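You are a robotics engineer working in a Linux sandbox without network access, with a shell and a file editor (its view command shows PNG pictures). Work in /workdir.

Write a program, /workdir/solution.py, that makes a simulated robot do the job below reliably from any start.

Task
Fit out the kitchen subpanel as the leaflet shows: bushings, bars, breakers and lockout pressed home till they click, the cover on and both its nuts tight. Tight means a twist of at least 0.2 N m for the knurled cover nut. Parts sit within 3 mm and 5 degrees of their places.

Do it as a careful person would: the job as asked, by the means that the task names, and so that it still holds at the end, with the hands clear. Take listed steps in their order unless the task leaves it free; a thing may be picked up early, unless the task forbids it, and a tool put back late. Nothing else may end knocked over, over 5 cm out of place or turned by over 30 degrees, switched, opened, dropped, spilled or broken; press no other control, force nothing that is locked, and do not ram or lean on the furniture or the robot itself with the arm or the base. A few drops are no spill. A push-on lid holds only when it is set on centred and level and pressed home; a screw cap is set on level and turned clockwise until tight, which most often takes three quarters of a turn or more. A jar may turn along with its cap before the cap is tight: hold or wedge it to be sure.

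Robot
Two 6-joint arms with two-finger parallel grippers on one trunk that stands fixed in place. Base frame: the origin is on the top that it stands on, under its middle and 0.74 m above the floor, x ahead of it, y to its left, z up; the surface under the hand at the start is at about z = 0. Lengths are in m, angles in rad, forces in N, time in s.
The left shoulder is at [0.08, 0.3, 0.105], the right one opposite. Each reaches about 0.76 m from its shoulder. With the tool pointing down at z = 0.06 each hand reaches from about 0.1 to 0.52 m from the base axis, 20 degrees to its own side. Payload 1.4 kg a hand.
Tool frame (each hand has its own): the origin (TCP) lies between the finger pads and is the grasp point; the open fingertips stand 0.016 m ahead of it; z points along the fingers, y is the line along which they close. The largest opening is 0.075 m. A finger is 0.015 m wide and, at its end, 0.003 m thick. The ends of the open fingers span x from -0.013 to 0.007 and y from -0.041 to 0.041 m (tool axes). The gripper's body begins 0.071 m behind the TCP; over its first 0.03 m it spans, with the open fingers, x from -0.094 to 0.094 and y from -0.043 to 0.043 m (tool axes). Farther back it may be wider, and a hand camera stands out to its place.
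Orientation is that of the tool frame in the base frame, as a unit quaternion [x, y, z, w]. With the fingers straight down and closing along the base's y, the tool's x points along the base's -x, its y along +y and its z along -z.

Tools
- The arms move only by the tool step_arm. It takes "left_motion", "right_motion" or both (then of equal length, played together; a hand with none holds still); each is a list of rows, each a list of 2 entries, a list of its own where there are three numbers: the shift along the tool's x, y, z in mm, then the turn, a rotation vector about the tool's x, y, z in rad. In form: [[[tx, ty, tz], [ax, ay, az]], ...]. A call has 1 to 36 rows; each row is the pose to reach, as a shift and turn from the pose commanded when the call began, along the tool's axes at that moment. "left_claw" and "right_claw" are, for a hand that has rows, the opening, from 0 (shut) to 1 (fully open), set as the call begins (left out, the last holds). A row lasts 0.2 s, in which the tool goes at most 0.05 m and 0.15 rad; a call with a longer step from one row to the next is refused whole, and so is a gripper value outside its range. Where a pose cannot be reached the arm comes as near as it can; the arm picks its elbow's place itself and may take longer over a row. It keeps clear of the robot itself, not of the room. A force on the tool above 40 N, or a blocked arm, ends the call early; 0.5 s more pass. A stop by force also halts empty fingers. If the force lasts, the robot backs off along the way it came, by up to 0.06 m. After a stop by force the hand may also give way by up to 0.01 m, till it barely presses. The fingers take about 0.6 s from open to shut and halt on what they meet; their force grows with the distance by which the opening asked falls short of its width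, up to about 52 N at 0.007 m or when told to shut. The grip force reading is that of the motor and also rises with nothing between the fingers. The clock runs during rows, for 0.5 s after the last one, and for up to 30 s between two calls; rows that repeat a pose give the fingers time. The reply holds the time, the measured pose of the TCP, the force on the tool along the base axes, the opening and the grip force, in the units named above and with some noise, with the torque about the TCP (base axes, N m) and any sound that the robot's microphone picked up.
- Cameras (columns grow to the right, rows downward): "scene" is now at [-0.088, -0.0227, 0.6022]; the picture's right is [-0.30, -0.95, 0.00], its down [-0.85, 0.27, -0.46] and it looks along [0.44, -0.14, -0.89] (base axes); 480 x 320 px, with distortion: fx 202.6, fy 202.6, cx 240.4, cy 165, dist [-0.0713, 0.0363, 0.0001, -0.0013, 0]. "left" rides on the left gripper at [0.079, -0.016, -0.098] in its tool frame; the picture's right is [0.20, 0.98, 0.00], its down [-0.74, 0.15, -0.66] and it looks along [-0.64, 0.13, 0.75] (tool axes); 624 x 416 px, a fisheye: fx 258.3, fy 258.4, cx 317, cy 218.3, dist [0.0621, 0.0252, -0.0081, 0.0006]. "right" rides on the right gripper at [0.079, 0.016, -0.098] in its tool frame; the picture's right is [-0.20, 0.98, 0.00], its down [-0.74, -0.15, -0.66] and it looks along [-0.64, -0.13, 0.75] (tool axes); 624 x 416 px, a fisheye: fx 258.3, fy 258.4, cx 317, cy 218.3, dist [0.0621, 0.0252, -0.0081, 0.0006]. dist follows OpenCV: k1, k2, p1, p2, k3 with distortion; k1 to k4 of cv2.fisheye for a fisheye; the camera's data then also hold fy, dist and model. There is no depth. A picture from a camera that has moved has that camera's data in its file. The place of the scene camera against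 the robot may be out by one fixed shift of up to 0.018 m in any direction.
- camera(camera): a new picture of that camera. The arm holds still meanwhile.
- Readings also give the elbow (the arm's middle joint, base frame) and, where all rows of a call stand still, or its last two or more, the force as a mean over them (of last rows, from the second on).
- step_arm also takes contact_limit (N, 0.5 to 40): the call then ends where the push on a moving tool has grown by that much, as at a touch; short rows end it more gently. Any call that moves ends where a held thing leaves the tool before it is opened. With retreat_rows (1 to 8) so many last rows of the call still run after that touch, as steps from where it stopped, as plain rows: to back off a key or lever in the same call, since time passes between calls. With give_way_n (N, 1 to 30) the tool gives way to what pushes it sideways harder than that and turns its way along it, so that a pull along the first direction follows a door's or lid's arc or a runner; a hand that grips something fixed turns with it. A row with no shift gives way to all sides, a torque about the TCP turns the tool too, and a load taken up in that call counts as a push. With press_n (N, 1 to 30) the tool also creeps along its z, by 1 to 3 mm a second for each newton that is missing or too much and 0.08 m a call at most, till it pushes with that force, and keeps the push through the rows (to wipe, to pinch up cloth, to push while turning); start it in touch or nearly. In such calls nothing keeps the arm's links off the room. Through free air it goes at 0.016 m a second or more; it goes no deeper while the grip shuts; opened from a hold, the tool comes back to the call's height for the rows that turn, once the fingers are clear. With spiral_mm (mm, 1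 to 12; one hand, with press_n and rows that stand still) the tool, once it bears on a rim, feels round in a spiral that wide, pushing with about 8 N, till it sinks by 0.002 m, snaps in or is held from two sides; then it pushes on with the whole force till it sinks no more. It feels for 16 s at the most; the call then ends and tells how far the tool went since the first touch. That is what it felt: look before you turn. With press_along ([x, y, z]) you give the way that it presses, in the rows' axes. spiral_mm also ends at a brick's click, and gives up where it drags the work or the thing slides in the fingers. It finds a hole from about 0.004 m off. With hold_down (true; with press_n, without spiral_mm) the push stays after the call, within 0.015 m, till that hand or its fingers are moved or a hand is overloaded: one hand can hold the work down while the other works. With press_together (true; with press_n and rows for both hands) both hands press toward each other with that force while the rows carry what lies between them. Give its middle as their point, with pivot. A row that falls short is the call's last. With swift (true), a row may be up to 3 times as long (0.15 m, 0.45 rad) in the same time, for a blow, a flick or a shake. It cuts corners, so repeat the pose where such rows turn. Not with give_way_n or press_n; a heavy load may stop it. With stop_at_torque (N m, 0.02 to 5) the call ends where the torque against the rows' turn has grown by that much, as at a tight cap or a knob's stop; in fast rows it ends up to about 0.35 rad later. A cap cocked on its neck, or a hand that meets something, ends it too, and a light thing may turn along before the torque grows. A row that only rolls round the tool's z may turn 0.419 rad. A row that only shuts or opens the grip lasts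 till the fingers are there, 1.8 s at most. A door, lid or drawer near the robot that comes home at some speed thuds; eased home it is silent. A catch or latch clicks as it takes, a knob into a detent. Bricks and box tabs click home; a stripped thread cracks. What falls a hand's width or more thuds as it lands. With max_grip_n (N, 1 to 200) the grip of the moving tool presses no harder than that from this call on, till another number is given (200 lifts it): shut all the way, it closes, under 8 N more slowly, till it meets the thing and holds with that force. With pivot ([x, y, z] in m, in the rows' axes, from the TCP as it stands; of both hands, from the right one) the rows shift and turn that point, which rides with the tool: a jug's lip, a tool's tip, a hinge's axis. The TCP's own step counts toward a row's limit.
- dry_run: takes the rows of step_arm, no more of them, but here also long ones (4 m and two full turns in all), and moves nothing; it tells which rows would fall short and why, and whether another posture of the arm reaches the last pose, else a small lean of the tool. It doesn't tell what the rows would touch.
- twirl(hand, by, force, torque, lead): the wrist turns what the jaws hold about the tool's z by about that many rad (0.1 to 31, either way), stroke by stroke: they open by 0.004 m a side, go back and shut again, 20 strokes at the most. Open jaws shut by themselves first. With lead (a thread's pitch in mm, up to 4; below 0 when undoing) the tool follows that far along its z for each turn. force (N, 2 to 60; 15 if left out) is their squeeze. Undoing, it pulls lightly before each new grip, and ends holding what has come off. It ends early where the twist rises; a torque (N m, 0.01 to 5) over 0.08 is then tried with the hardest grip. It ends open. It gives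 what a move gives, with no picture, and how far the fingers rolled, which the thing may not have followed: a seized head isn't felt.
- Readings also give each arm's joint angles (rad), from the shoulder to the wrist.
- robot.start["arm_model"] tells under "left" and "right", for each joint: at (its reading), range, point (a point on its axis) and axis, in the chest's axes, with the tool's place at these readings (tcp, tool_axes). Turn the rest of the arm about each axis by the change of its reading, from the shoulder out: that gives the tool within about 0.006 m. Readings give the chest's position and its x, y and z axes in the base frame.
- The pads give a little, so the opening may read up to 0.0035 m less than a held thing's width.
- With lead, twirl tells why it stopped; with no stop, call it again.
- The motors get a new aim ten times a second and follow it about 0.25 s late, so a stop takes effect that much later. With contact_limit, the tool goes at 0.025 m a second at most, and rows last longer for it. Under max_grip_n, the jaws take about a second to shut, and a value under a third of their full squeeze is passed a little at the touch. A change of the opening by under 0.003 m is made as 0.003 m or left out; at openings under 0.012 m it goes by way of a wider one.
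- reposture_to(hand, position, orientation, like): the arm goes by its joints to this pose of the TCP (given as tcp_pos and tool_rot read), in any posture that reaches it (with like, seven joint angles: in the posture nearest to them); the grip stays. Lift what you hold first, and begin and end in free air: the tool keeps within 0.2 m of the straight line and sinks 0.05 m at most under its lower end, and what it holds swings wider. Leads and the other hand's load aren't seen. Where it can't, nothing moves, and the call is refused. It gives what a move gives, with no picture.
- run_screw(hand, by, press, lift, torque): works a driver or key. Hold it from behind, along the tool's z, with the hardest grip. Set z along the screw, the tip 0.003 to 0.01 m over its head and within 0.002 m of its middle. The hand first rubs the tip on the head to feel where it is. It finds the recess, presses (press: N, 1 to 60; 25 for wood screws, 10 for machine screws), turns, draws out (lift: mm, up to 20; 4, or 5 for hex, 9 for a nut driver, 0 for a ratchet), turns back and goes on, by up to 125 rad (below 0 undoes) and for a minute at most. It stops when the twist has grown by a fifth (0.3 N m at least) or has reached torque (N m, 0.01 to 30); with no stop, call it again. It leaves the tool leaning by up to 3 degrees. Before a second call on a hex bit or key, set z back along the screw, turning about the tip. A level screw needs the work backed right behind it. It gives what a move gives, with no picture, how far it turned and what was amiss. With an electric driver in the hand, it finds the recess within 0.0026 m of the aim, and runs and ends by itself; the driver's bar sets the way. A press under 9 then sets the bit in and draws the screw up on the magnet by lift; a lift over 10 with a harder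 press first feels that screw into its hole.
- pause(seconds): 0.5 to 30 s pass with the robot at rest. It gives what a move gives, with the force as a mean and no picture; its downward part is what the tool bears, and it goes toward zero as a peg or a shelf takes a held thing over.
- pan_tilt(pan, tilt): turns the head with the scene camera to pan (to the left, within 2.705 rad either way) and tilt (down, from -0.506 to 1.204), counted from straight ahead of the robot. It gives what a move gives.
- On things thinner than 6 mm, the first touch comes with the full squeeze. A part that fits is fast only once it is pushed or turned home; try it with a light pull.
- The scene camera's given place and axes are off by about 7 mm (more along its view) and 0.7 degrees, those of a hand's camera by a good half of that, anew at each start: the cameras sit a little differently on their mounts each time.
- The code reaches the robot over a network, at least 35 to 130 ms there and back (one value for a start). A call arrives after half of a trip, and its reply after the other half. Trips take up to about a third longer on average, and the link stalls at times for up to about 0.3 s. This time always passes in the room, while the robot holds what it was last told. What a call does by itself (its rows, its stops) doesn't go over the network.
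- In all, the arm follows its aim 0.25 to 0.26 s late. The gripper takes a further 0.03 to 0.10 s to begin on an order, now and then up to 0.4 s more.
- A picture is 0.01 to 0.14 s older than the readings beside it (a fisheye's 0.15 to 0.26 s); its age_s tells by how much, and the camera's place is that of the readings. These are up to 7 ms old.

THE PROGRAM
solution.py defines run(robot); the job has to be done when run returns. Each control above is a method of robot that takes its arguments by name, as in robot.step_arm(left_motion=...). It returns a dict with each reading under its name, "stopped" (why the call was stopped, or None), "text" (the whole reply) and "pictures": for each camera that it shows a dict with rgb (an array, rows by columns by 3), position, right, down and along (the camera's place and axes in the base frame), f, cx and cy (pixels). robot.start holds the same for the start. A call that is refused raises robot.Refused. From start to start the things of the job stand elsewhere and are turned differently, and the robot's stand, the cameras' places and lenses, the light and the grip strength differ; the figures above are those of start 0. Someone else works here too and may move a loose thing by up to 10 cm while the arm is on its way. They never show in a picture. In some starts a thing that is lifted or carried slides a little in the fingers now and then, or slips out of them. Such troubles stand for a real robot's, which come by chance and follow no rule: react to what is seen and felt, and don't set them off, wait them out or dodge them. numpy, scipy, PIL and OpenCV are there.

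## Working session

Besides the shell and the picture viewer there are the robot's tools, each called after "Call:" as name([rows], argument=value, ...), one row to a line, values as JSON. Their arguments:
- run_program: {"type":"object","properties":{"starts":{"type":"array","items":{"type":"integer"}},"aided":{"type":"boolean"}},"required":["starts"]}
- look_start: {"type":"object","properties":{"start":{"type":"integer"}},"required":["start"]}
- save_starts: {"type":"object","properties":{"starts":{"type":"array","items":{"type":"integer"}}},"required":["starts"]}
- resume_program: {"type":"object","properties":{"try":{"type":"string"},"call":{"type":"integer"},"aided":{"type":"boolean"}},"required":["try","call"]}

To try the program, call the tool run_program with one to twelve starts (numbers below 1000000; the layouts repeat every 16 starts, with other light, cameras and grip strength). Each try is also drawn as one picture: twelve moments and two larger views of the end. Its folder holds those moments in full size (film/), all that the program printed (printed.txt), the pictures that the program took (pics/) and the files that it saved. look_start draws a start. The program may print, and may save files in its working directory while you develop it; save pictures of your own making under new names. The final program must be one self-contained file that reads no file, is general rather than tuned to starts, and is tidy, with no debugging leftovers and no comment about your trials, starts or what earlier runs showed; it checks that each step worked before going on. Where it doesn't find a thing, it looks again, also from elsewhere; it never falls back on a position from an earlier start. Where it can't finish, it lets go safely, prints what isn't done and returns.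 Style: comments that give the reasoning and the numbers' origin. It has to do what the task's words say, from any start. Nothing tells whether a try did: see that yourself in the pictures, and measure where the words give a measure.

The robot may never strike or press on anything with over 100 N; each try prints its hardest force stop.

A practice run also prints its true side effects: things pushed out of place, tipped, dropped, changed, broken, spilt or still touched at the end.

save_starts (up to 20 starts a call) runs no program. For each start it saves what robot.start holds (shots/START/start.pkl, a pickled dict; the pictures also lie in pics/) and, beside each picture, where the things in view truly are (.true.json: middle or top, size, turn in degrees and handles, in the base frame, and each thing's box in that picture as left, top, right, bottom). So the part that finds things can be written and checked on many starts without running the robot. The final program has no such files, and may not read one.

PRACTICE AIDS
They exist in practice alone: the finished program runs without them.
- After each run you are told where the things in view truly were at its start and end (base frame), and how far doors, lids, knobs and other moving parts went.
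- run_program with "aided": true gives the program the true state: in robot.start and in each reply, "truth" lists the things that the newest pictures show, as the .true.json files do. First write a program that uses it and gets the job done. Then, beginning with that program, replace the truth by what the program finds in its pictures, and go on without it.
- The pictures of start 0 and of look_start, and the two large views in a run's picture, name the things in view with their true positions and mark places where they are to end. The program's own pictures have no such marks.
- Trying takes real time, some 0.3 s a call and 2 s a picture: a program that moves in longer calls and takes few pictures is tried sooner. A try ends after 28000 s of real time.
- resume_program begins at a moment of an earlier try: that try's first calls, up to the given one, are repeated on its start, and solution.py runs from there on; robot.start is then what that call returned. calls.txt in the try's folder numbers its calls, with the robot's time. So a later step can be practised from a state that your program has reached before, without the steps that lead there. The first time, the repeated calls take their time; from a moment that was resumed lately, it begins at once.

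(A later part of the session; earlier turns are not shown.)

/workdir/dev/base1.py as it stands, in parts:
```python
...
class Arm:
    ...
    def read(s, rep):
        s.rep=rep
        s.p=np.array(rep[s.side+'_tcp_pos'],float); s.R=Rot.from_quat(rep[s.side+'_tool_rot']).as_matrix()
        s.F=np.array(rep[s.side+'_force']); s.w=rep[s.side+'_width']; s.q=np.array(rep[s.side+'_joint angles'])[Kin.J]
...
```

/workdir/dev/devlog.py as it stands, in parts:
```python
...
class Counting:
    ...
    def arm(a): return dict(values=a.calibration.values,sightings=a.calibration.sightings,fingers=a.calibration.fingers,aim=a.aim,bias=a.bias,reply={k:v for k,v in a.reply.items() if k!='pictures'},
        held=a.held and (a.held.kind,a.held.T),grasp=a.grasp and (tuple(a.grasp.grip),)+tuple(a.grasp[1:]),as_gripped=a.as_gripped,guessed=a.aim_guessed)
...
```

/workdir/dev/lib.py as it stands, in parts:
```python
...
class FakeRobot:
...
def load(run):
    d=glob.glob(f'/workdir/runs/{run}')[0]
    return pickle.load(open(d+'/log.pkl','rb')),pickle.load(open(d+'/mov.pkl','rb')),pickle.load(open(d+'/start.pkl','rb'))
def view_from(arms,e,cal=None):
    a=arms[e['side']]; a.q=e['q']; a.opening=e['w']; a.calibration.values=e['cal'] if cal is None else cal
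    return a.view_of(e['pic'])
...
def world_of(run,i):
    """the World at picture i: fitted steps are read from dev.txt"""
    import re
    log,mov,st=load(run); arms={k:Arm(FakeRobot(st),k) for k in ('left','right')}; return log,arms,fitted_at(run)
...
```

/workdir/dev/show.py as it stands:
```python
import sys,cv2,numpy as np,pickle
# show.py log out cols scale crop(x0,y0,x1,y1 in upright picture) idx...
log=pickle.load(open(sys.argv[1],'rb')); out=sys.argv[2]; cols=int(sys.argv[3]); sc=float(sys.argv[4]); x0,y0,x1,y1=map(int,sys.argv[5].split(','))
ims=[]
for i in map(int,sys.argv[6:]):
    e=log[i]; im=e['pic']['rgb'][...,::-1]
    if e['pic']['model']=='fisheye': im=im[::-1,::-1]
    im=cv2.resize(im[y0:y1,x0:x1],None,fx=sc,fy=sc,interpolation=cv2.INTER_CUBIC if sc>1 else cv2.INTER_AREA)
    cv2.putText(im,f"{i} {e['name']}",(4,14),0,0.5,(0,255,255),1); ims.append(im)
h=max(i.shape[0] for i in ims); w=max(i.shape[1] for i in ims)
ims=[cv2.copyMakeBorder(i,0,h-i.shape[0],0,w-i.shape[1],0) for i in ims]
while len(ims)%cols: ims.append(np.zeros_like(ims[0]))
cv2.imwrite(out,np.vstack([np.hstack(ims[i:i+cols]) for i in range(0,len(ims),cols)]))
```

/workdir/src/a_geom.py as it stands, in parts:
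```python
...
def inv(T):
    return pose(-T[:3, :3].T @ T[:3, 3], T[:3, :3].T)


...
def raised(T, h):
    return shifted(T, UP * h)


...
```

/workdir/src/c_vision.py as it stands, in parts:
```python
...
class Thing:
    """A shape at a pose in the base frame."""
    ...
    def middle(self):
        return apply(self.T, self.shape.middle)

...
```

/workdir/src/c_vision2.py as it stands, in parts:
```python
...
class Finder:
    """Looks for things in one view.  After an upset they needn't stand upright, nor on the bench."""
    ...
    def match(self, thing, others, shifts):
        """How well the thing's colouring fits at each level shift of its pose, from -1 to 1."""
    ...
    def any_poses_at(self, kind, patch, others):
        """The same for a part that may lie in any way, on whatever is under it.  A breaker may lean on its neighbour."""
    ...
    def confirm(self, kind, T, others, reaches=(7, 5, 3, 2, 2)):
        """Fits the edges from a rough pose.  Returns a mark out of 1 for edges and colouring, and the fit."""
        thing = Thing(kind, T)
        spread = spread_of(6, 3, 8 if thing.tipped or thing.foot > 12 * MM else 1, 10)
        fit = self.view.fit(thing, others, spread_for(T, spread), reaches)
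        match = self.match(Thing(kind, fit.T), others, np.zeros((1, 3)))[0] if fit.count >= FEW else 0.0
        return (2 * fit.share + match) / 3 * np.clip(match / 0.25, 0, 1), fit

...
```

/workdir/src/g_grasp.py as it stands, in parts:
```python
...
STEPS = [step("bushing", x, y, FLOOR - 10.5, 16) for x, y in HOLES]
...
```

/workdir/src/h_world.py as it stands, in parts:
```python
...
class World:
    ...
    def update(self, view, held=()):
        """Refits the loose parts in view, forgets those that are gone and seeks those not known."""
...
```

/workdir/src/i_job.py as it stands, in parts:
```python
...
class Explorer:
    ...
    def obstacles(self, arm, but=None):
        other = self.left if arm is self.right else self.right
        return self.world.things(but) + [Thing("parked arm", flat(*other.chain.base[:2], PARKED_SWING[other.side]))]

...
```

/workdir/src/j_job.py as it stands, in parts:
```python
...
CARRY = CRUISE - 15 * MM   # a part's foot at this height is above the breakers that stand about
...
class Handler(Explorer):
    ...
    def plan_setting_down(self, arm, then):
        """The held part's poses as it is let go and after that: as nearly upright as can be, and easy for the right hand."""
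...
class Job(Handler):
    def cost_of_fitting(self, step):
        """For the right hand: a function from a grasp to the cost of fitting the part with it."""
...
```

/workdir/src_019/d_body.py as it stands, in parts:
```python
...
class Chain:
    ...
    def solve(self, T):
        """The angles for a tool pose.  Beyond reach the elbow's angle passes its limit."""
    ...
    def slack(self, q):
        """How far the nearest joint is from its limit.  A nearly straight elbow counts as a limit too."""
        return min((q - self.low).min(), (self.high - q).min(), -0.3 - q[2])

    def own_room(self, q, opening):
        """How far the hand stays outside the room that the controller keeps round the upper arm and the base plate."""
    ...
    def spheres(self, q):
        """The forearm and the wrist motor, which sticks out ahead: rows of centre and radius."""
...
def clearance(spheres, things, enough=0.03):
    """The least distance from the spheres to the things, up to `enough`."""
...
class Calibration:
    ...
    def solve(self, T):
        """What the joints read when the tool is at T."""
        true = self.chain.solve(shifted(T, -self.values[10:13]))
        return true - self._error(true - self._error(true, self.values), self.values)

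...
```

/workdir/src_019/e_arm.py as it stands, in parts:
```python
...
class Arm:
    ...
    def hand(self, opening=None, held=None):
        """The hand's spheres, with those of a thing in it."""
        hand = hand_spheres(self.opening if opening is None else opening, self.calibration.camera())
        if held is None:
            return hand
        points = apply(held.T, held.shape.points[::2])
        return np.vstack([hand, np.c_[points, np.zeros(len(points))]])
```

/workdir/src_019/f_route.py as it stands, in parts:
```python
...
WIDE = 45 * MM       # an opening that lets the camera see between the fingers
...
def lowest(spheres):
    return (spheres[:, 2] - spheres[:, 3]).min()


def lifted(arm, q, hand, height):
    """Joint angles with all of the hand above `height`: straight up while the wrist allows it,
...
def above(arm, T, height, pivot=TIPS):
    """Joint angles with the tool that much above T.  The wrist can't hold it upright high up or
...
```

View /workdir/tmp/a.png

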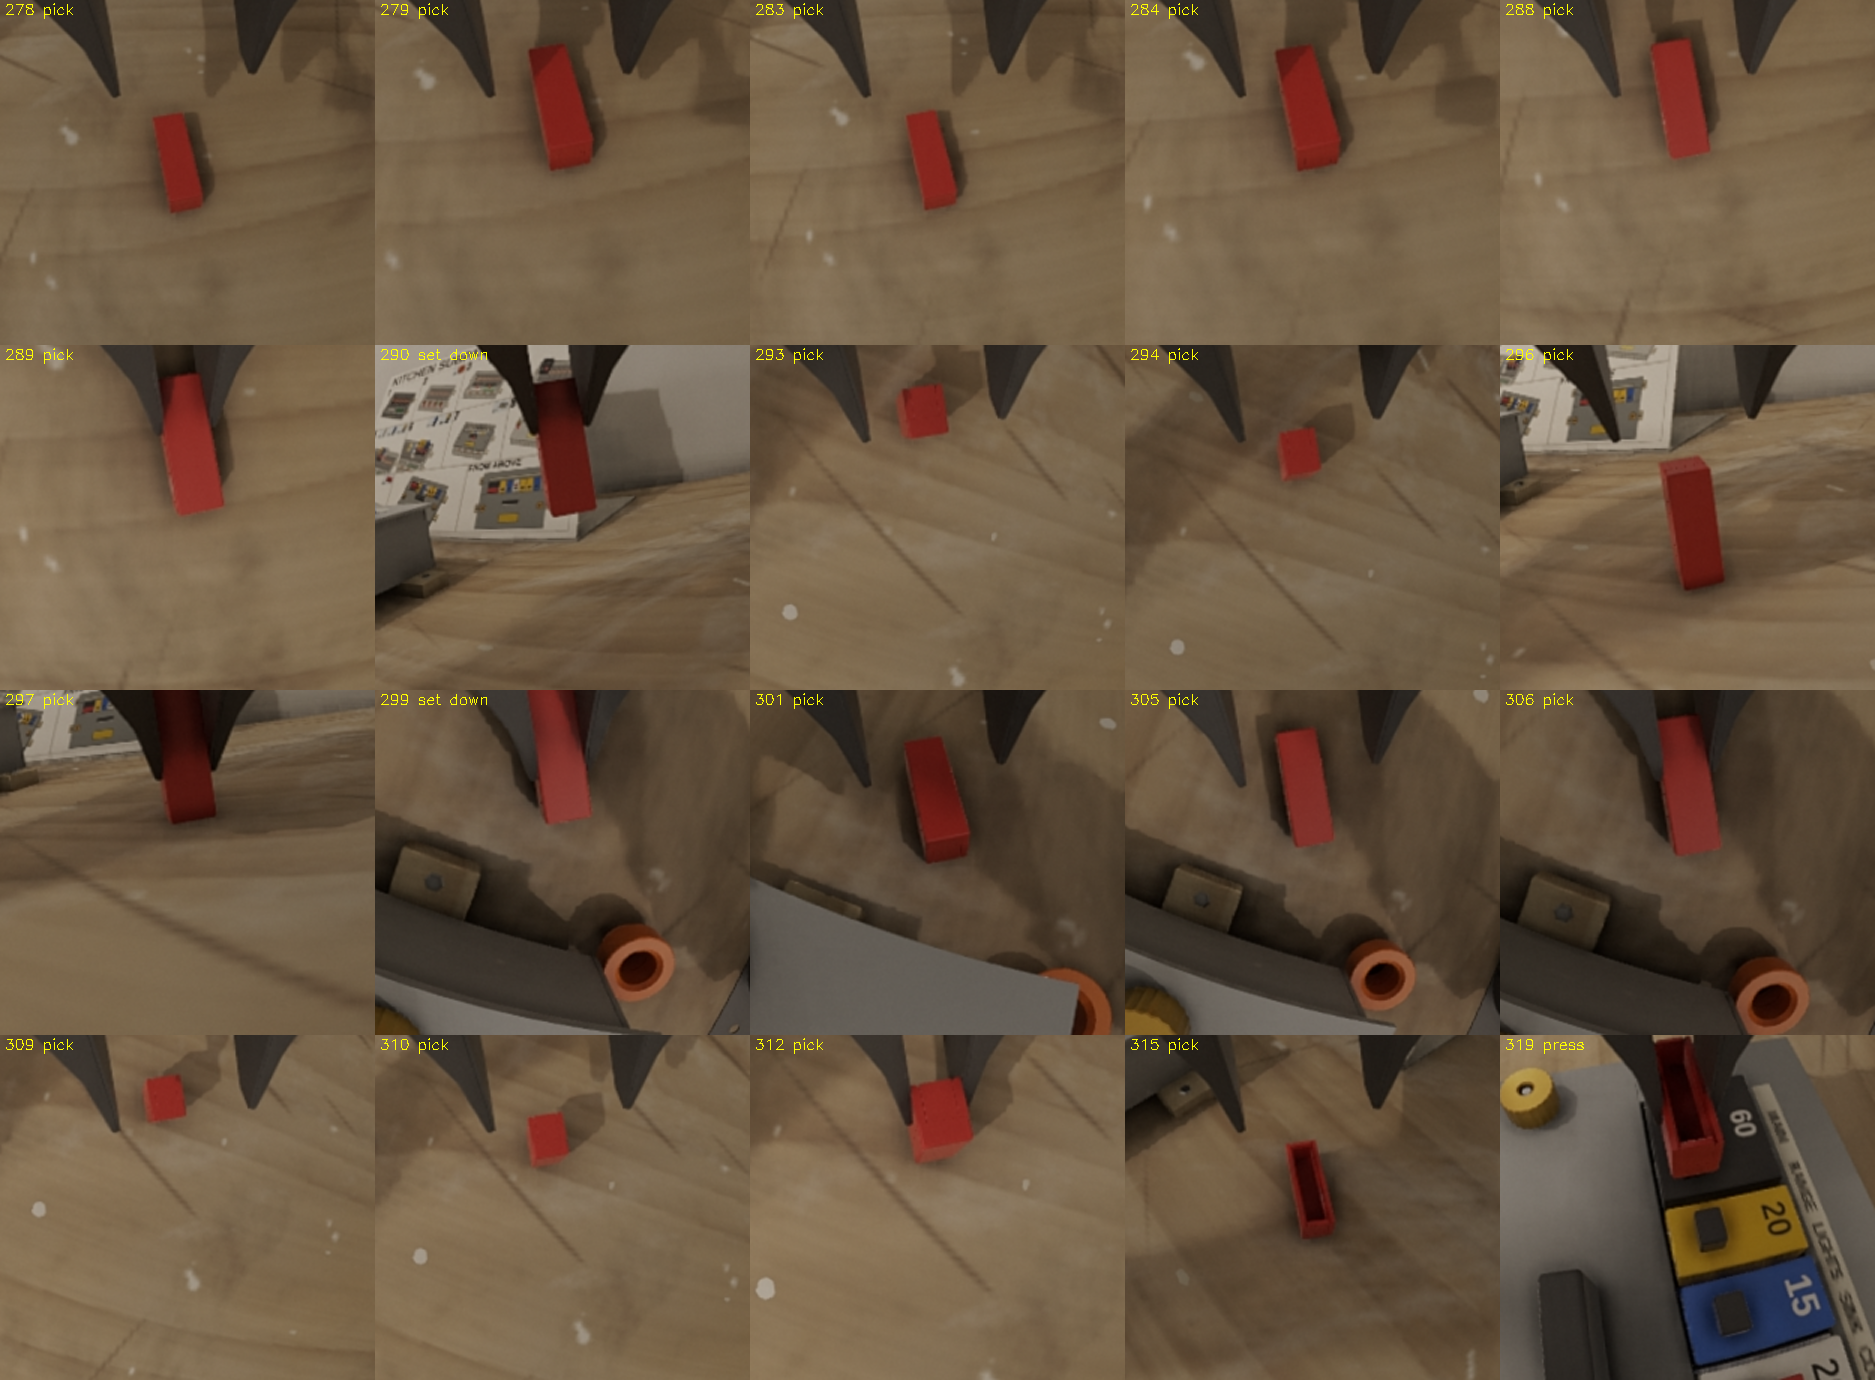

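```bash
cd /workdir && python dev/show.py runs/024_start106/log.pkl tmp/a.png 6 1.5 210,130,420,360 211 212 215 216 217 218 219 222 223 225 227 228 229 230 231 232 243 246 247 258 261 262 263 264 && python dev/sum.py 024_start106 1585 1700 | grep -v "box 0\|ckpt\|survey" | cut -c1-140;  python dev/sum.py 024_start106 1779 1802 | grep -v "box 0\|ckpt\|survey" | cut -c1-140; python dev/sum.py 024_start106 1884 1960 | grep -v "box 0\|ckpt\|survey" | cut -c1-140
```

```text
## 024_start106
[1585s p217 m670] gripped 23.2 25 [1.1 0. 2.4] [-1.7 1. -0.8]
[1585s p218 m670] hold 0.79 61 [-0.6 0.4 0.6 0. -0. -0. ]
[1588s p218 m671] set down at [0.24 0.06 0. ] up [0. 0. 1.] 0.44 [-1.04 1.46 -1.86 0.52 0.42 1.18]
[1604s p219 m672] held 447 0.81 [-0.1 0.2 0.2] 0.82 [-0.1 0.2 0.2] 23.2
[1612s p219 m676] down [-1.2 -0.5 -1.6 -0.1 0.3 -0.1] [-0.9 1.3 2. ]
[1626s p221 m680] pick right nut 88 [ -6.9 -3. 16. -138.7 -22.2 -95.3] z -2.2 cost 0.27 lean 0.0 0.0 play 8.0 0
[1626s p221 m680] TROUBLE the nut can't be gripped where it is
[1641s p224 m683] UNSEEN nut
[1646s p225 m684] UNSEEN nut
[1651s p226 m685] aside [ 0.12 0.132 -0.002] [0.12 0.131 0. ]
[1659s p227 m686] pick right nut 85 [-0.8 -0.1 -0.1 0. 0. 0. ] z -0.0 cost 1.86 lean 0.0 0.0 play 4.0 4.5
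[1661s p228 m687] pick right nut 23 [-0.1 0.7 0.3 0. 0. 0. ] z 0.3 cost 1.86 lean 0.0 0.0 play 4.0 4.5
[1670s p228 m694] bench 7.6 [-4.9 -2.5 -0.4]
[1672s p228 m696] at grasp [ 0.2 -0.5 -0.6] [5.5 3.1 0.3]
[1673s p228 m697] gripped 24.7 25 [-0.5 -0.6 -0.1] [ 0.3 -0.6 1.5]
[1673s p229 m697] hold 0.47 49 [ 2.2 0.2 0.7 0.1 0. -0. ]
[1680s p230 m699] held 312 0.67 [-0.1 0. -0.1] 0.68 [-0.3 0.3 -0.2] 24.7
[1680s p230 m699] align nut 16 [-0.6 -2.7 3.1 -0.9 0.2 -1.1]
[1684s p231 m703] held 312 0.64 [-0.1 0.1 0.3] 0.66 [-0.4 0.5 0.1] 24.7
[1684s p231 m703] align nut 16 [-0.5 -2.8 3.1 -0.7 0.2 0.4]
[1687s p232 m707] held 312 0.64 [-0.2 0. 4. ] 0.63 [-0.3 0.1 3.6] 24.7
[1687s p232 m707] SLID 1.0 [-0.2 0. 4. ]
[1687s p232 m707] align nut 16 [-0.6 -3.1 2.2 0.5 3.4 0. ]
[1695s p232 m713] lowered (0, 0) [ 0.7 -4.3 21.8 -1.4 -0.1 -0.2] [-0.9 -1. 1.4]
## 024_start106
[1779s p242 m790] lowered (-2.6, -1.0) [ 0.4 -1.4 15.6 -1. -0.5 0.1] [-0.8 -0.3 -0.3]
[1783s p243 m795] TROUBLE the nut doesn't go in
[1785s p245 m797] held 305 0.67 [ 0.6 -0.5 1.9] 0.68 [ 0.6 -0.5 1.5] 23.2
[1785s p245 m797] align nut 16 [-0.8 2.8 0.8 -1.1 -3.4 0.2]
[1789s p246 m801] held 305 0.71 [ 0.8 -0.8 1.9] 0.71 [ 0.8 -0.8 2. ] 23.2
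[1789s p246 m801] align nut 16 [-0.7 2.7 1. 0.8 -0.1 -0.3]
[1792s p247 m804] held 305 0.70 [ 1. -1.1 -1.1] 0.69 [ 0.8 -0.9 -1.1] 23.2
[1792s p247 m804] align nut 16 [-0.7 -0.3 -0.7 -0.1 0.2 0. ]
[1798s p247 m809] lowered (0, 0) [-0.8 0.7 10.6 -0. -0.2 -0.1] [-5. -5.5 -4.2]
## 024_start106
[1884s p258 m887] TROUBLE the nut doesn't go in
[1886s p259 m888] set down at [ 0.26 -0.36 0. ] up [0. 0. 1.] 0.45 [-0.31 1.54 -1.99 0.4 0.03 0.01]
[1896s p260 m889] held 307 0.72 [ 1.4 -0.8 -2. ] 0.74 [ 1.4 -0.6 -2. ] 23.2
[1896s p260 m889] SLID 2.0 [ 1.4 -0.8 -2. ]
[1904s p260 m893] down [-1.1 -3. 7.6 -0.5 -0. -0.2] [-2.1 0.6 0.8]
[1912s p262 m896] pick right nut 78 [ 0.5 0.4 -4.4 0. 0. 0. ] z 3.2 cost 0.26 lean 0.0 0.0 play 8.0 0
[1914s p263 m897] pick right nut 24 [ 1.2 -0.4 -1.9 0. 0. 0. ] z 1.3 cost 0.26 lean 0.0 0.0 play 8.0 0
[1922s p263 m902] bench -0.7 [ 2.4 -1.1 3.5]
[1925s p263 m905] at grasp [ 0.4 -0.5 0.5] [ 3.3 -0.7 -0.5]
[1927s p263 m906] gripped 23.2 25 [-0.3 0.2 0.2] [ 3. -0.9 -0.2]
[1927s p264 m906] hold 0.58 52 [-0.5 -0. -0.1 0. -0.1 -0. ]
[1936s p265 m908] held 331 0.87 [-0.2 0.3 0.1] 0.88 [-0.2 0.3 0.1] 23.2
[1936s p265 m908] align nut 16 [-0.1 -1.7 2.5 -0.4 -0.4 -0.5]
[1942s p265 m912] lowered (0, 0) [ 0.2 0.1 5.3 -0.1 0.1 0.3] [-2.7 -5.1 -1. ]
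[1946s p265 m913] stroke 0.1 -1.95 [1.3 0.5 4.6] [1.5 1.4 5.6] [-0.04, -0.08, 0.04] 23.2
[1960s p265 m918] stroke 1.97 -1.95 [ 0.5 -0.6 1. ] [-2.5 -3.5 -1.7] [0.06, -0.14, 0.04] 23.6
```

View /workdir/tmp/a.png

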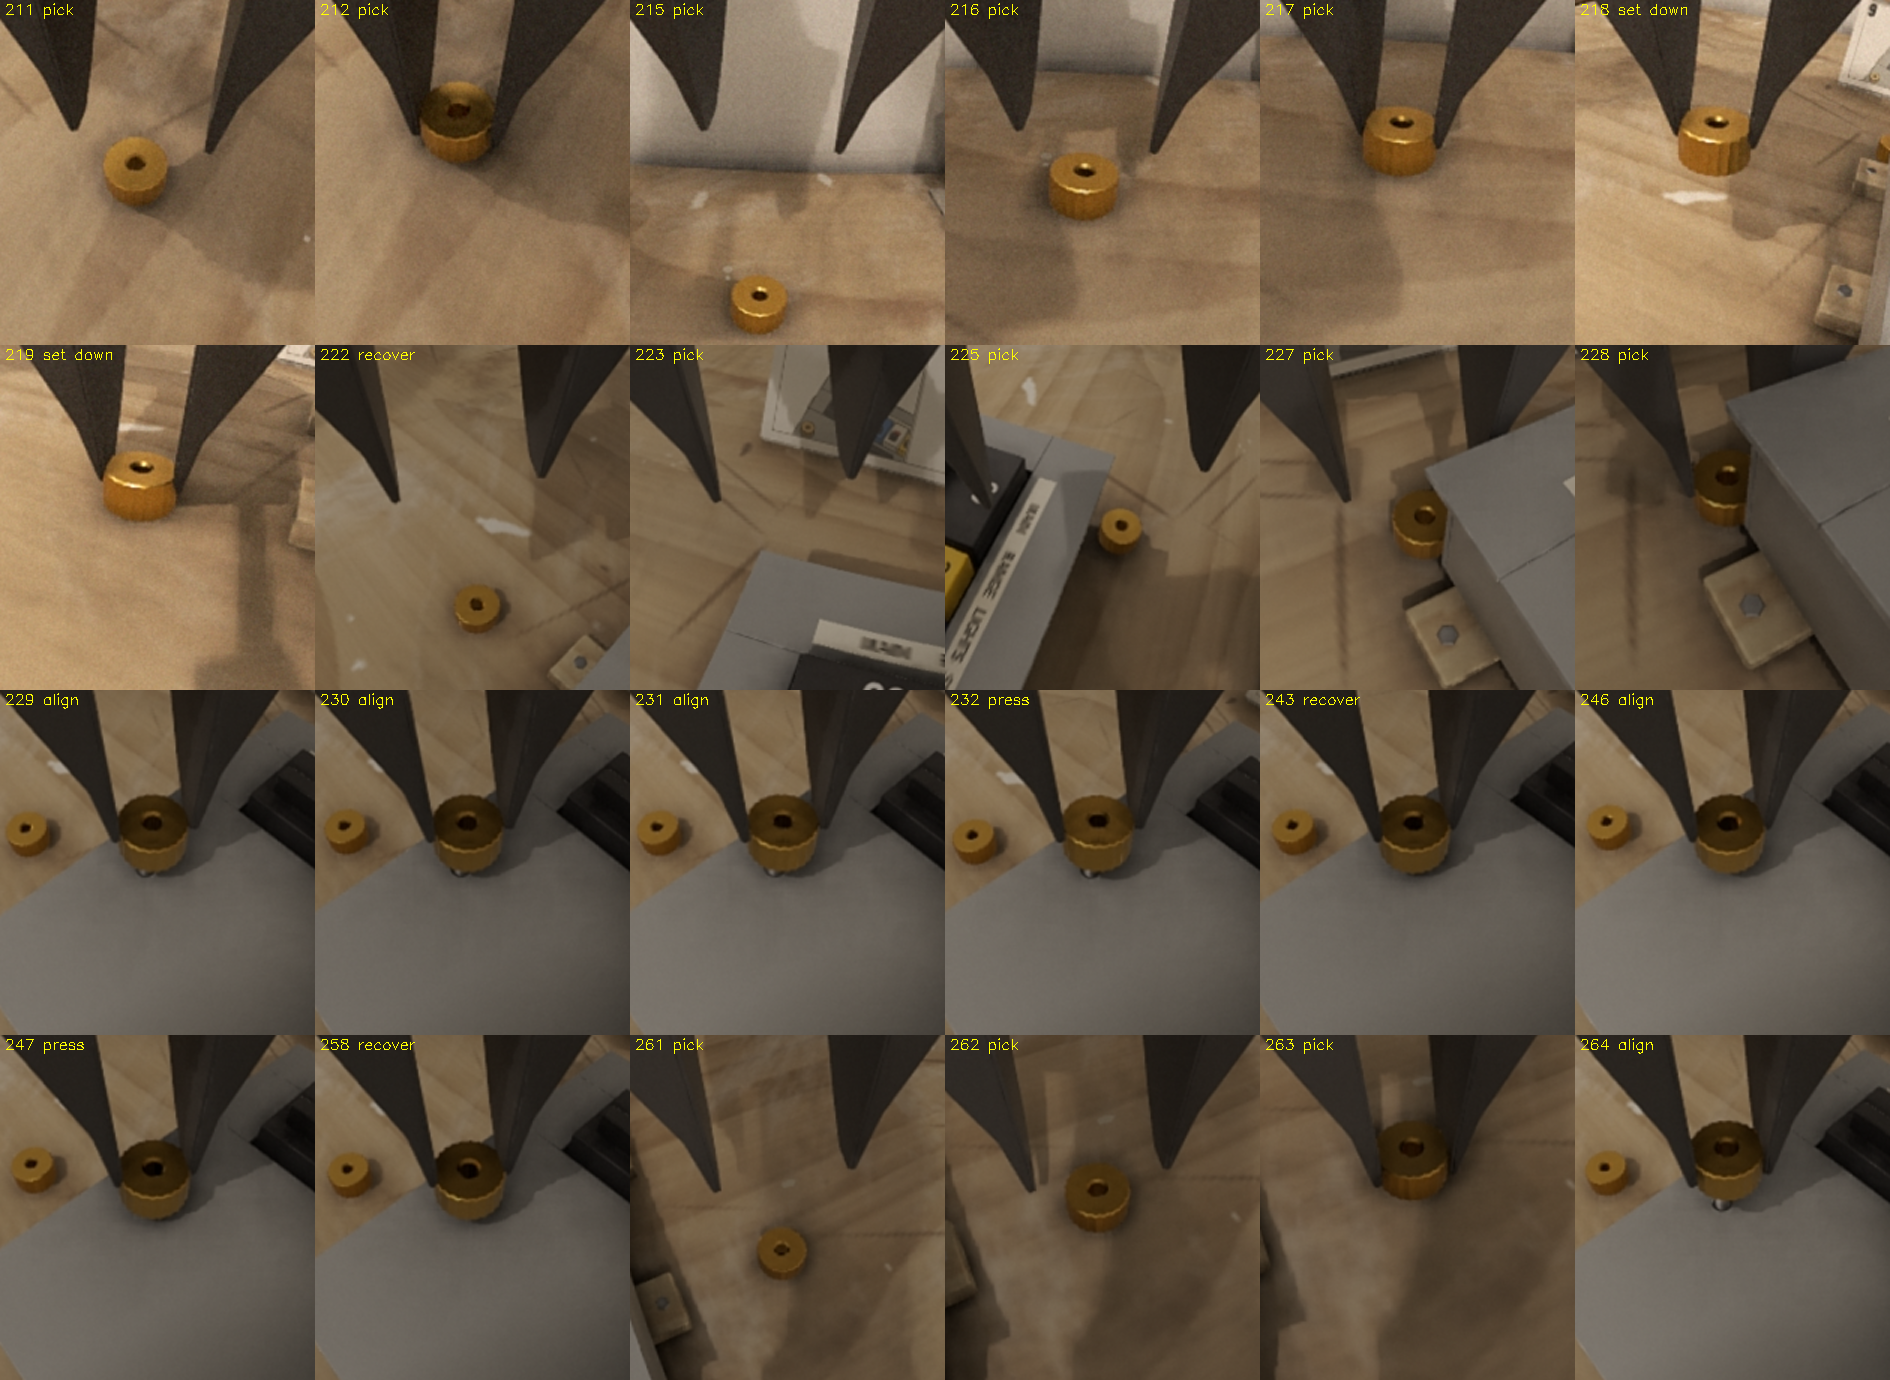

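```bash
cd /workdir && python dev/sum.py 024_start106 714 868 | grep -v "box 0\|ckpt\|held " | cut -c1-150; python dev/sum.py 024_start106 1440 1500 | grep -v "box 0\|ckpt\|held " | cut -c1-150; cd dev; cat >> lib.py <<'E'
def job_ckpt(run,call):
    g={}; exec(open('/workdir/dev/devlog.py').read().split('def dev_restore')[1].split('def dev_truth')[0].join(['def dev_restore','']),globals(),g)
    globals().update(_pk=pickle,_JOB=[None],Counting=lambda r,st,n: FakeRobot(st))
    return g['dev_restore'](None,run,call)
E
cat > t55.py <<'E'
from lib import *
def why(job,arm,goal,hand):
    obs=job.obstacles(arm)
    def near(q): return min((round(clearance(arm.spheres(q,hand),[t])*1000),t.kind[:4]) for t in obs)+(round(arm.chain.slack(q),2),round(arm.chain.own_room(q,WIDE)*1000),round(lowest(arm.spheres(q,hand))*1000))
    print('start',arm.q,near(arm.q),'goal',goal,goal is not None and near(goal))
    if goal is None: return
    for h in (0.09,0.15):
        up=lifted(arm,arm.q,hand,h); dn=lifted(arm,goal,hand,h)
        for name,a,b in (('rise',arm.q,up),('mid',up,dn),('down',dn,goal)): print(h,name,[near(q) for q in np.linspace(a,b,5)])
if __name__=='__main__':
    job=job_ckpt('024_start101',568); arm=job.right; stp=STEPS[11]
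    place,rest=job.plan_setting_down(arm,job.cost_of_fitting(stp))
    why(job,arm,above(arm,place@inv(arm.held.T),CARRY,arm.held.middle),arm.hand(held=arm.held))
E
python t55.py; grep -h "ckpt" ../runs/024_start106/dev.txt | awk -F'[][s ]+' '$2>1440 && $2<1500'
```

```text
## 024_start106
[714s p94 m220] set down at [0.14 0.08 0. ] up [0. 0. 1.] 0.32 [-1.29 1.5 -1.89 0.4 0.03 -0.37]
[720s p95 m221] see ground -0.36 1.0 44 0.39 [ 5.8 -1.9 -3.4 -0.1 -0. -0. ]
[728s p95 m225] down [-0.2 2.2 -0.1 -0.3 0.3 -0.5] [ 0.9 -0.1 1. ]
[743s p97 m229] pick right neutral 76 [ 2.8 1.6 21.1 -0.9 -180. 0. ] z -0.6 cost 0.19 lean 0.0 0.0 play 8.0 0
[743s p97 m229] TROUBLE the neutral can't be gripped where it is
[765s p100 m233] see neutral -0.03 0.69 115 0.19 [ 4.2 0.5 6. 0. -1.8 -0.4]
[765s p100 m233] UNSEEN neutral
[768s p101 m234] see neutral -0.06 0.66 109 0.19 [ 4.5 9.5 -5.8 -10.2 -2.9 -0.5]
[768s p101 m234] UNSEEN neutral
[775s p102 m235] aside [-0.143 0.234 -0.002] [-0.144 0.234 0. ]
[780s p103 m236] pick left neutral 75 [ -3.6 0.3 19.6 0.3 180. 0. ] z -1.8 cost 0.84 lean 0.0 0.0 play 8.0 0
[784s p104 m237] see ground -0.35 0.98 44 0.39 [-0.6 0.7 -0.4 -0.1 -0. 0.3]
[784s p104 m237] pick left neutral 87 [ 0.3 1.5 0.4 0. -0. 0. ] z -2.2 cost 4.9 lean 3.14 3.14 play 6.0 0
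[787s p105 m238] pick left neutral 30 [ -1.4 -2.3 20. -0.7 -180. -0. ] z -0.6 cost 4.9 lean 3.14 3.14 play 6.0 0
[790s p106 m239] see ground -0.35 1.0 30 0.39 [ 3.8 1.8 -1.3 0. -0. -2. ]
[790s p106 m239] pick left neutral 76 [ -0.7 2.6 21.6 -0.2 -180. -0. ] z -0.6 cost 0.84 lean 0.0 0.0 play 8.0 0
[793s p107 m240] pick left neutral 85 [ 0.2 -2. 1.2 -0. 0. 0.2] z -1.8 cost 4.9 lean 3.14 3.14 play 6.0 0
[796s p108 m241] pick left neutral 30 [ -2.1 -13.2 31.7 0.5 180. 0. ] z -11.9 cost 4.9 lean 3.14 3.14 play 6.0 0
[796s p108 m241] TROUBLE the neutral can't be made out
[801s p110 m243] new neutral [0.139 0.084 0.02 ] -74 up [ 0. 0. -1.] -1.5
[807s p111 m244] see neutral 0.04 0.76 136 0.19 [ 1.3 2.1 4.3 2.5 -2. -0.3]
[807s p111 m244] pick left neutral 89 [ 0.9 1.6 4.3 0. -0. -0.3] z -5.8 cost 3.4 lean 2.34 0.0 play 6.0 0
[809s p111 m245] note left None ["left OOR: row 1 (row 1: the arm would meet the robot's body; short by 0.005 m and 0.0 rad)"]
[810s p111 m246] TROUBLE the left arm was stopped: out of reach
[831s p114 m250] pick right neutral 93 [-4.5 -4.1 -8.7 0. 0. 0.4] z 0.2 cost 4.88 lean 3.14 0.0 play 6.0 0
[834s p115 m251] pick right neutral 30 [ -1.4 6.4 26. 0.3 180. -0. ] z -4.2 cost 4.88 lean 3.14 0.0 play 6.0 0
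[836s p116 m252] pick right neutral 80 [ -3.1 -4.4 23.4 -0.5 -180. -0. ] z -2.4 cost 0.82 lean 0.0 0.0 play 8.0 0
[839s p117 m253] pick right neutral 87 [-0.5 -0.8 -0.4 0. -0. -0.5] z -2.0 cost 4.88 lean 3.14 0.0 play 6.0 0
[842s p118 m254] pick right neutral 30 [ -1.5 5.5 24. -0. 180. -0. ] z -4.4 cost 4.88 lean 3.14 0.0 play 6.0 0
[844s p119 m255] pick right neutral 80 [ 0.3 -4.7 3.6 0. 0. -0.1] z -0.8 cost 0.82 lean 0.0 0.0 play 8.0 0
[847s p120 m256] pick right neutral 21 [ 0.6 0.5 0.4 -0. -0. -0. ] z -0.5 cost 0.82 lean 0.0 0.0 play 8.0 0
[859s p120 m265] bench 0.6 [ 0.2 -1.5 0.7]
[861s p120 m267] at grasp [ 0.3 0. -0.6] [ 0.1 -4.7 -1.7]
[863s p120 m268] gripped 8.7 10.4 [-0.3 0.7 -0. ] [-0.8 -1.4 -0.4]
[863s p121 m268] hold 0.72 85 [-0.5 -0.1 0.4 0.2 -0.3 -0.1]
[865s p121 m269] set down at [ 0.14 -0.1 0. ] up [0. 0. 1.] 0.38 [ 1.24 1.54 -1.95 0.36 0.03 0.29]
## 024_start106
[1440s p197 m594] gripped 13.7 13.2 [-0.1 -0.1 0.9] [-4.5 -9.7 0.2]
[1440s p198 m594] hold 0.87 590 [-0.6 -0. -1.1 -0.3 -0. 0.2]
[1445s p198 m597] DROPPED cover ('lift',) [0.259 0.197 0.105]
[1445s p198 m597] TROUBLE the cover has slipped out
[1449s p200 m599] new cover [0.27 0.202 0.001] 17 up [-0. -0. 1.] 1.0
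[1453s p201 m600] pick right cover 79 [ 0.7 0.2 -0.4 0. -0. -0.1] z 0.6 cost 0.57 lean 0.4 0.0 play 8.0 -13.1
[1455s p202 m601] pick right cover 34 [-0.8 1.5 1.2 0. 0. 0.2] z 1.8 cost 0.57 lean 0.4 0.0 play 8.0 -13.1
[1465s p202 m610] at grasp [-0.1 -0.3 -0.8] [-2.3 -5. -0.8]
[1466s p202 m611] gripped 13.7 13.2 [-0.2 -0.1 -1.1] [3.4 6.2 1.1]
[1466s p203 m611] hold 0.89 585 [-0.6 -0.1 0.2 -0.1 -0.1 -0.1]
[1469s p203 m612] TROUBLE no clear way for the right arm
[1470s p204 m613] set down at [ 0.32 -0.46 0. ] up [0. 0. 1.] 0.38 [-0.59 1.57 -2. 0.73 0.24 0.51]
[1470s p204 m613] TROUBLE no clear way for the right arm
[1477s p205 m614] TROUBLE no clear way for the right arm
[1479s p206 m615] set down at [ 0.32 -0.46 0. ] up [0. 0. 1.] 0.38 [-0.59 1.57 -2. 0.73 0.24 0.51]
[1479s p206 m615] TROUBLE no clear way for the right arm
[1491s p208 m617] align cover 34 [-3.2 -2.7 -2.2 -1. 1. -0.2]
[1497s p209 m622] align cover 18 [-0.7 -0.5 0.8 0.2 0.1 -0.2]
  set down at [ 0.217 -0.405  0.002] up [ 0.   -0.18  0.98] 0.41 [-1.32  1.12 -1.9  -0.08  0.67 -0.49]
start [-0.089  1.139 -1.151  0.221 -0.289 -0.832] (25, 'box', np.float64(0.43), 215, 69) goal None False
[1445s p198 m597]   ckpt 795 trouble
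[1469s p203 m612]   ckpt 815 trouble
[1470s p204 m613]   ckpt 817 trouble
[1477s p205 m614]   ckpt 819 trouble
[1479s p206 m615]   ckpt 821 trouble
[1498s p209 m623]   ckpt 832 aligned
```

```bash
cd /workdir/dev; cat > t56.py <<'E'
from t55 import *
job=job_ckpt('024_start101',568); arm=job.right; stp=STEPS[11]
place,rest=job.plan_setting_down(arm,job.cost_of_fitting(stp)); T=place@inv(arm.held.T)
for h in (0,0.015,0.03,0.05,0.075): print(h,arm.solve(raised(T,h)),above(arm,T,h,arm.held.middle))
print(arm.held.middle, T)
job=job_ckpt('024_start106',815); arm=job.right; stp=STEPS[13]
why(job,arm,above(arm,job.world.box.T@stp.seat@inv(arm.held.T),0.034,arm.held.T[:3,3]),arm.hand(held=arm.held))
print([(t.kind,t.middle.round(3)) for t in job.world.loose])
run='024_start106'; log,arms,fitted=world_of(run,0)
for i in (96,102,103,104,105,106,109,110,113,114,115,116,117,118,119):
    e=log[i]; v=view_from(arms,e); things=[Thing(k,T) for k,T in e['things']]; f=Finder(v,True); o=[t for t in things if t.kind!='neutral']
    out={}
    for s,T in f.any_poses_at('neutral',np.array([0.14,0.083,0.01]),o):
        m,fit=f.confirm('neutral',T,o); k=round(fit.T[2,2])
        if m>out.get(k,(0,))[0]: out[k]=(round(float(m),2),round(fit.share,2),fit.count,round(float(f.match(Thing('neutral',fit.T),o,np.zeros((1,3)))[0]),2))
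    print(i,out)
E
python t56.py; cd ..;  python dev/show.py runs/024_start106/log.pkl tmp/a.png 5 1.5 190,170,440,400 96 99 103 104 105 110 114 115 117 119; python -c "
import pickle,numpy as np
log=pickle.load(open('runs/024_start106/log.pkl','rb'))
for i,(x,y) in ((315,(190+(1308-1125)/1.5,170+(1185-1035)/1.5)),(319,(190+(1685-1500)/1.5,170+(1100-1035)/1.5))):
    im=log[i]['pic']['rgb'][::-1,::-1]; print(im[int(y),int(x)-10:int(x)+11:2].tolist())
"
```

```text
  set down at [ 0.217 -0.405  0.002] up [ 0.   -0.18  0.98] 0.41 [-1.32  1.12 -1.9  -0.08  0.67 -0.49]
0 [-1.32   1.123 -1.898 -0.075  0.668 -0.488] [-1.32   1.123 -1.898 -0.075  0.668 -0.488]
0.015 [-1.32   1.164 -1.881 -0.133  0.668 -0.488] [-1.32   1.164 -1.881 -0.133  0.668 -0.488]
0.03 [-1.32   1.201 -1.861 -0.191  0.668 -0.488] [-1.333  1.218 -1.88  -0.172  0.688 -0.44 ]
0.05 [-1.32   1.247 -1.828 -0.269  0.668 -0.488] [-1.411  1.332 -1.944 -0.174  0.806 -0.155]
0.075 [-1.32   1.296 -1.779 -0.366  0.668 -0.488] None
[-0.013 -0.     0.027] [[ 0.278  0.868  0.411  0.213]
 [ 0.488 -0.496  0.718 -0.413]
 [ 0.827  0.001 -0.562  0.061]
 [ 0.     0.     0.     1.   ]]
start [ 1.141  0.633 -0.35   0.05   0.289  0.645] (21, 'pede', np.float64(0.05), 147, 60) goal [ 0.495  1.716 -1.729  0.172  0.383  1.011] (13, 'box', np.float64(0.38), 118, 96)
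0.09 rise [(21, 'pede', np.float64(0.05), 147, 60), (21, 'pede', np.float64(0.05), 147, 68), (13, 'park', np.float64(0.05), 147, 77), (-1, 'park', np.float64(0.05), 147, 86), (-13, 'park', np.float64(0.05), 147, 95)]
0.09 mid [(-13, 'park', np.float64(0.05), 147, 95), (30, 'box', np.float64(0.29), 161, 117), (30, 'box', np.float64(0.32), 170, 126), (30, 'box', np.float64(0.35), 156, 119), (13, 'box', np.float64(0.38), 118, 96)]
0.09 down [(13, 'box', np.float64(0.38), 118, 96), (13, 'box', np.float64(0.38), 118, 96), (13, 'box', np.float64(0.38), 118, 96), (13, 'box', np.float64(0.38), 118, 96), (13, 'box', np.float64(0.38), 118, 96)]
0.15 rise [(21, 'pede', np.float64(0.05), 147, 60), (4, 'park', np.float64(0.05), 147, 83), (-24, 'park', np.float64(0.05), 147, 106), (-22, 'park', np.float64(0.05), 147, 129), (-19, 'park', np.float64(0.05), 147, 152)]
0.15 mid [(-19, 'park', np.float64(0.05), 147, 152), (30, 'box', np.float64(0.23), 152, 165), (30, 'box', np.float64(0.21), 156, 169), (30, 'box', np.float64(0.19), 147, 165), (30, 'box', np.float64(0.16), 123, 150)]
0.15 down [(30, 'box', np.float64(0.16), 123, 150), (30, 'box', np.float64(0.22), 123, 137), (30, 'box', np.float64(0.27), 122, 123), (25, 'box', np.float64(0.32), 120, 110), (13, 'box', np.float64(0.38), 118, 96)]
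[('nut', array([ 0.411, -0.015,  0.006])), ('nut', array([0.559, 0.181, 0.007])), ('lockout', array([ 0.13 , -0.598,  0.008])), ('bushing', array([ 0.176, -0.291,  0.011]))]
96 {0: (0.66, 0.76, 136, 0.47), -1: (0.89, 0.91, 93, 0.83)}
102 {1: (0.83, 0.89, 129, 0.71), 0: (0.66, 0.81, 136, 0.37), -1: (0.88, 0.93, 92, 0.78)}
103 {1: (0.83, 0.9, 129, 0.7), 0: (0.7, 0.86, 129, 0.39), -1: (0.88, 0.93, 78, 0.79)}
104 {1: (0.61, 0.77, 148, 0.29), -1: (0.2, 0.79, 132, 0.09)}
105 {1: (0.85, 0.92, 129, 0.69), 0: (0.66, 0.8, 137, 0.38), -1: (0.85, 0.89, 88, 0.78)}
106 {1: (0.82, 0.88, 129, 0.69), 0: (0.67, 0.81, 129, 0.38), -1: (0.89, 0.93, 93, 0.82)}
109 {1: (0.83, 0.9, 129, 0.69), 0: (0.67, 0.81, 128, 0.39), -1: (0.87, 0.91, 90, 0.78)}
110 {}
113 {1: (0.87, 0.89, 127, 0.84), 0: (0.65, 0.73, 127, 0.47), -1: (0.89, 0.9, 116, 0.87)}
114 {1: (0.78, 0.76, 162, 0.82), 0: (0.05, 0.57, 185, 0.03), -1: (0.61, 0.77, 137, 0.29)}
115 {-1: (0.88, 0.94, 78, 0.75)}
116 {1: (0.9, 0.91, 128, 0.88), 0: (0.18, 0.5, 161, 0.12), -1: (0.88, 0.89, 90, 0.84)}
117 {1: (0.73, 0.7, 162, 0.8)}
118 {0: (0.67, 0.76, 129, 0.48), -1: (0.84, 0.85, 78, 0.81)}
119 {1: (0.76, 0.73, 156, 0.81), 0: (0.1, 0.29, 149, 0.1), -1: (0.65, 0.81, 116, 0.33)}
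[[104, 44, 33], [100, 27, 20], [62, 10, 6], [44, 8, 5], [44, 9, 6], [43, 8, 5], [42, 7, 5], [45, 7, 5], [66, 15, 11], [82, 14, 10], [102, 29, 23]]
[[44, 5, 3], [29, 1, 1], [29, 2, 2], [31, 3, 2], [33, 3, 1], [38, 6, 4], [37, 4, 4], [39, 4, 4], [53, 8, 5], [71, 15, 11], [70, 12, 8]]
```

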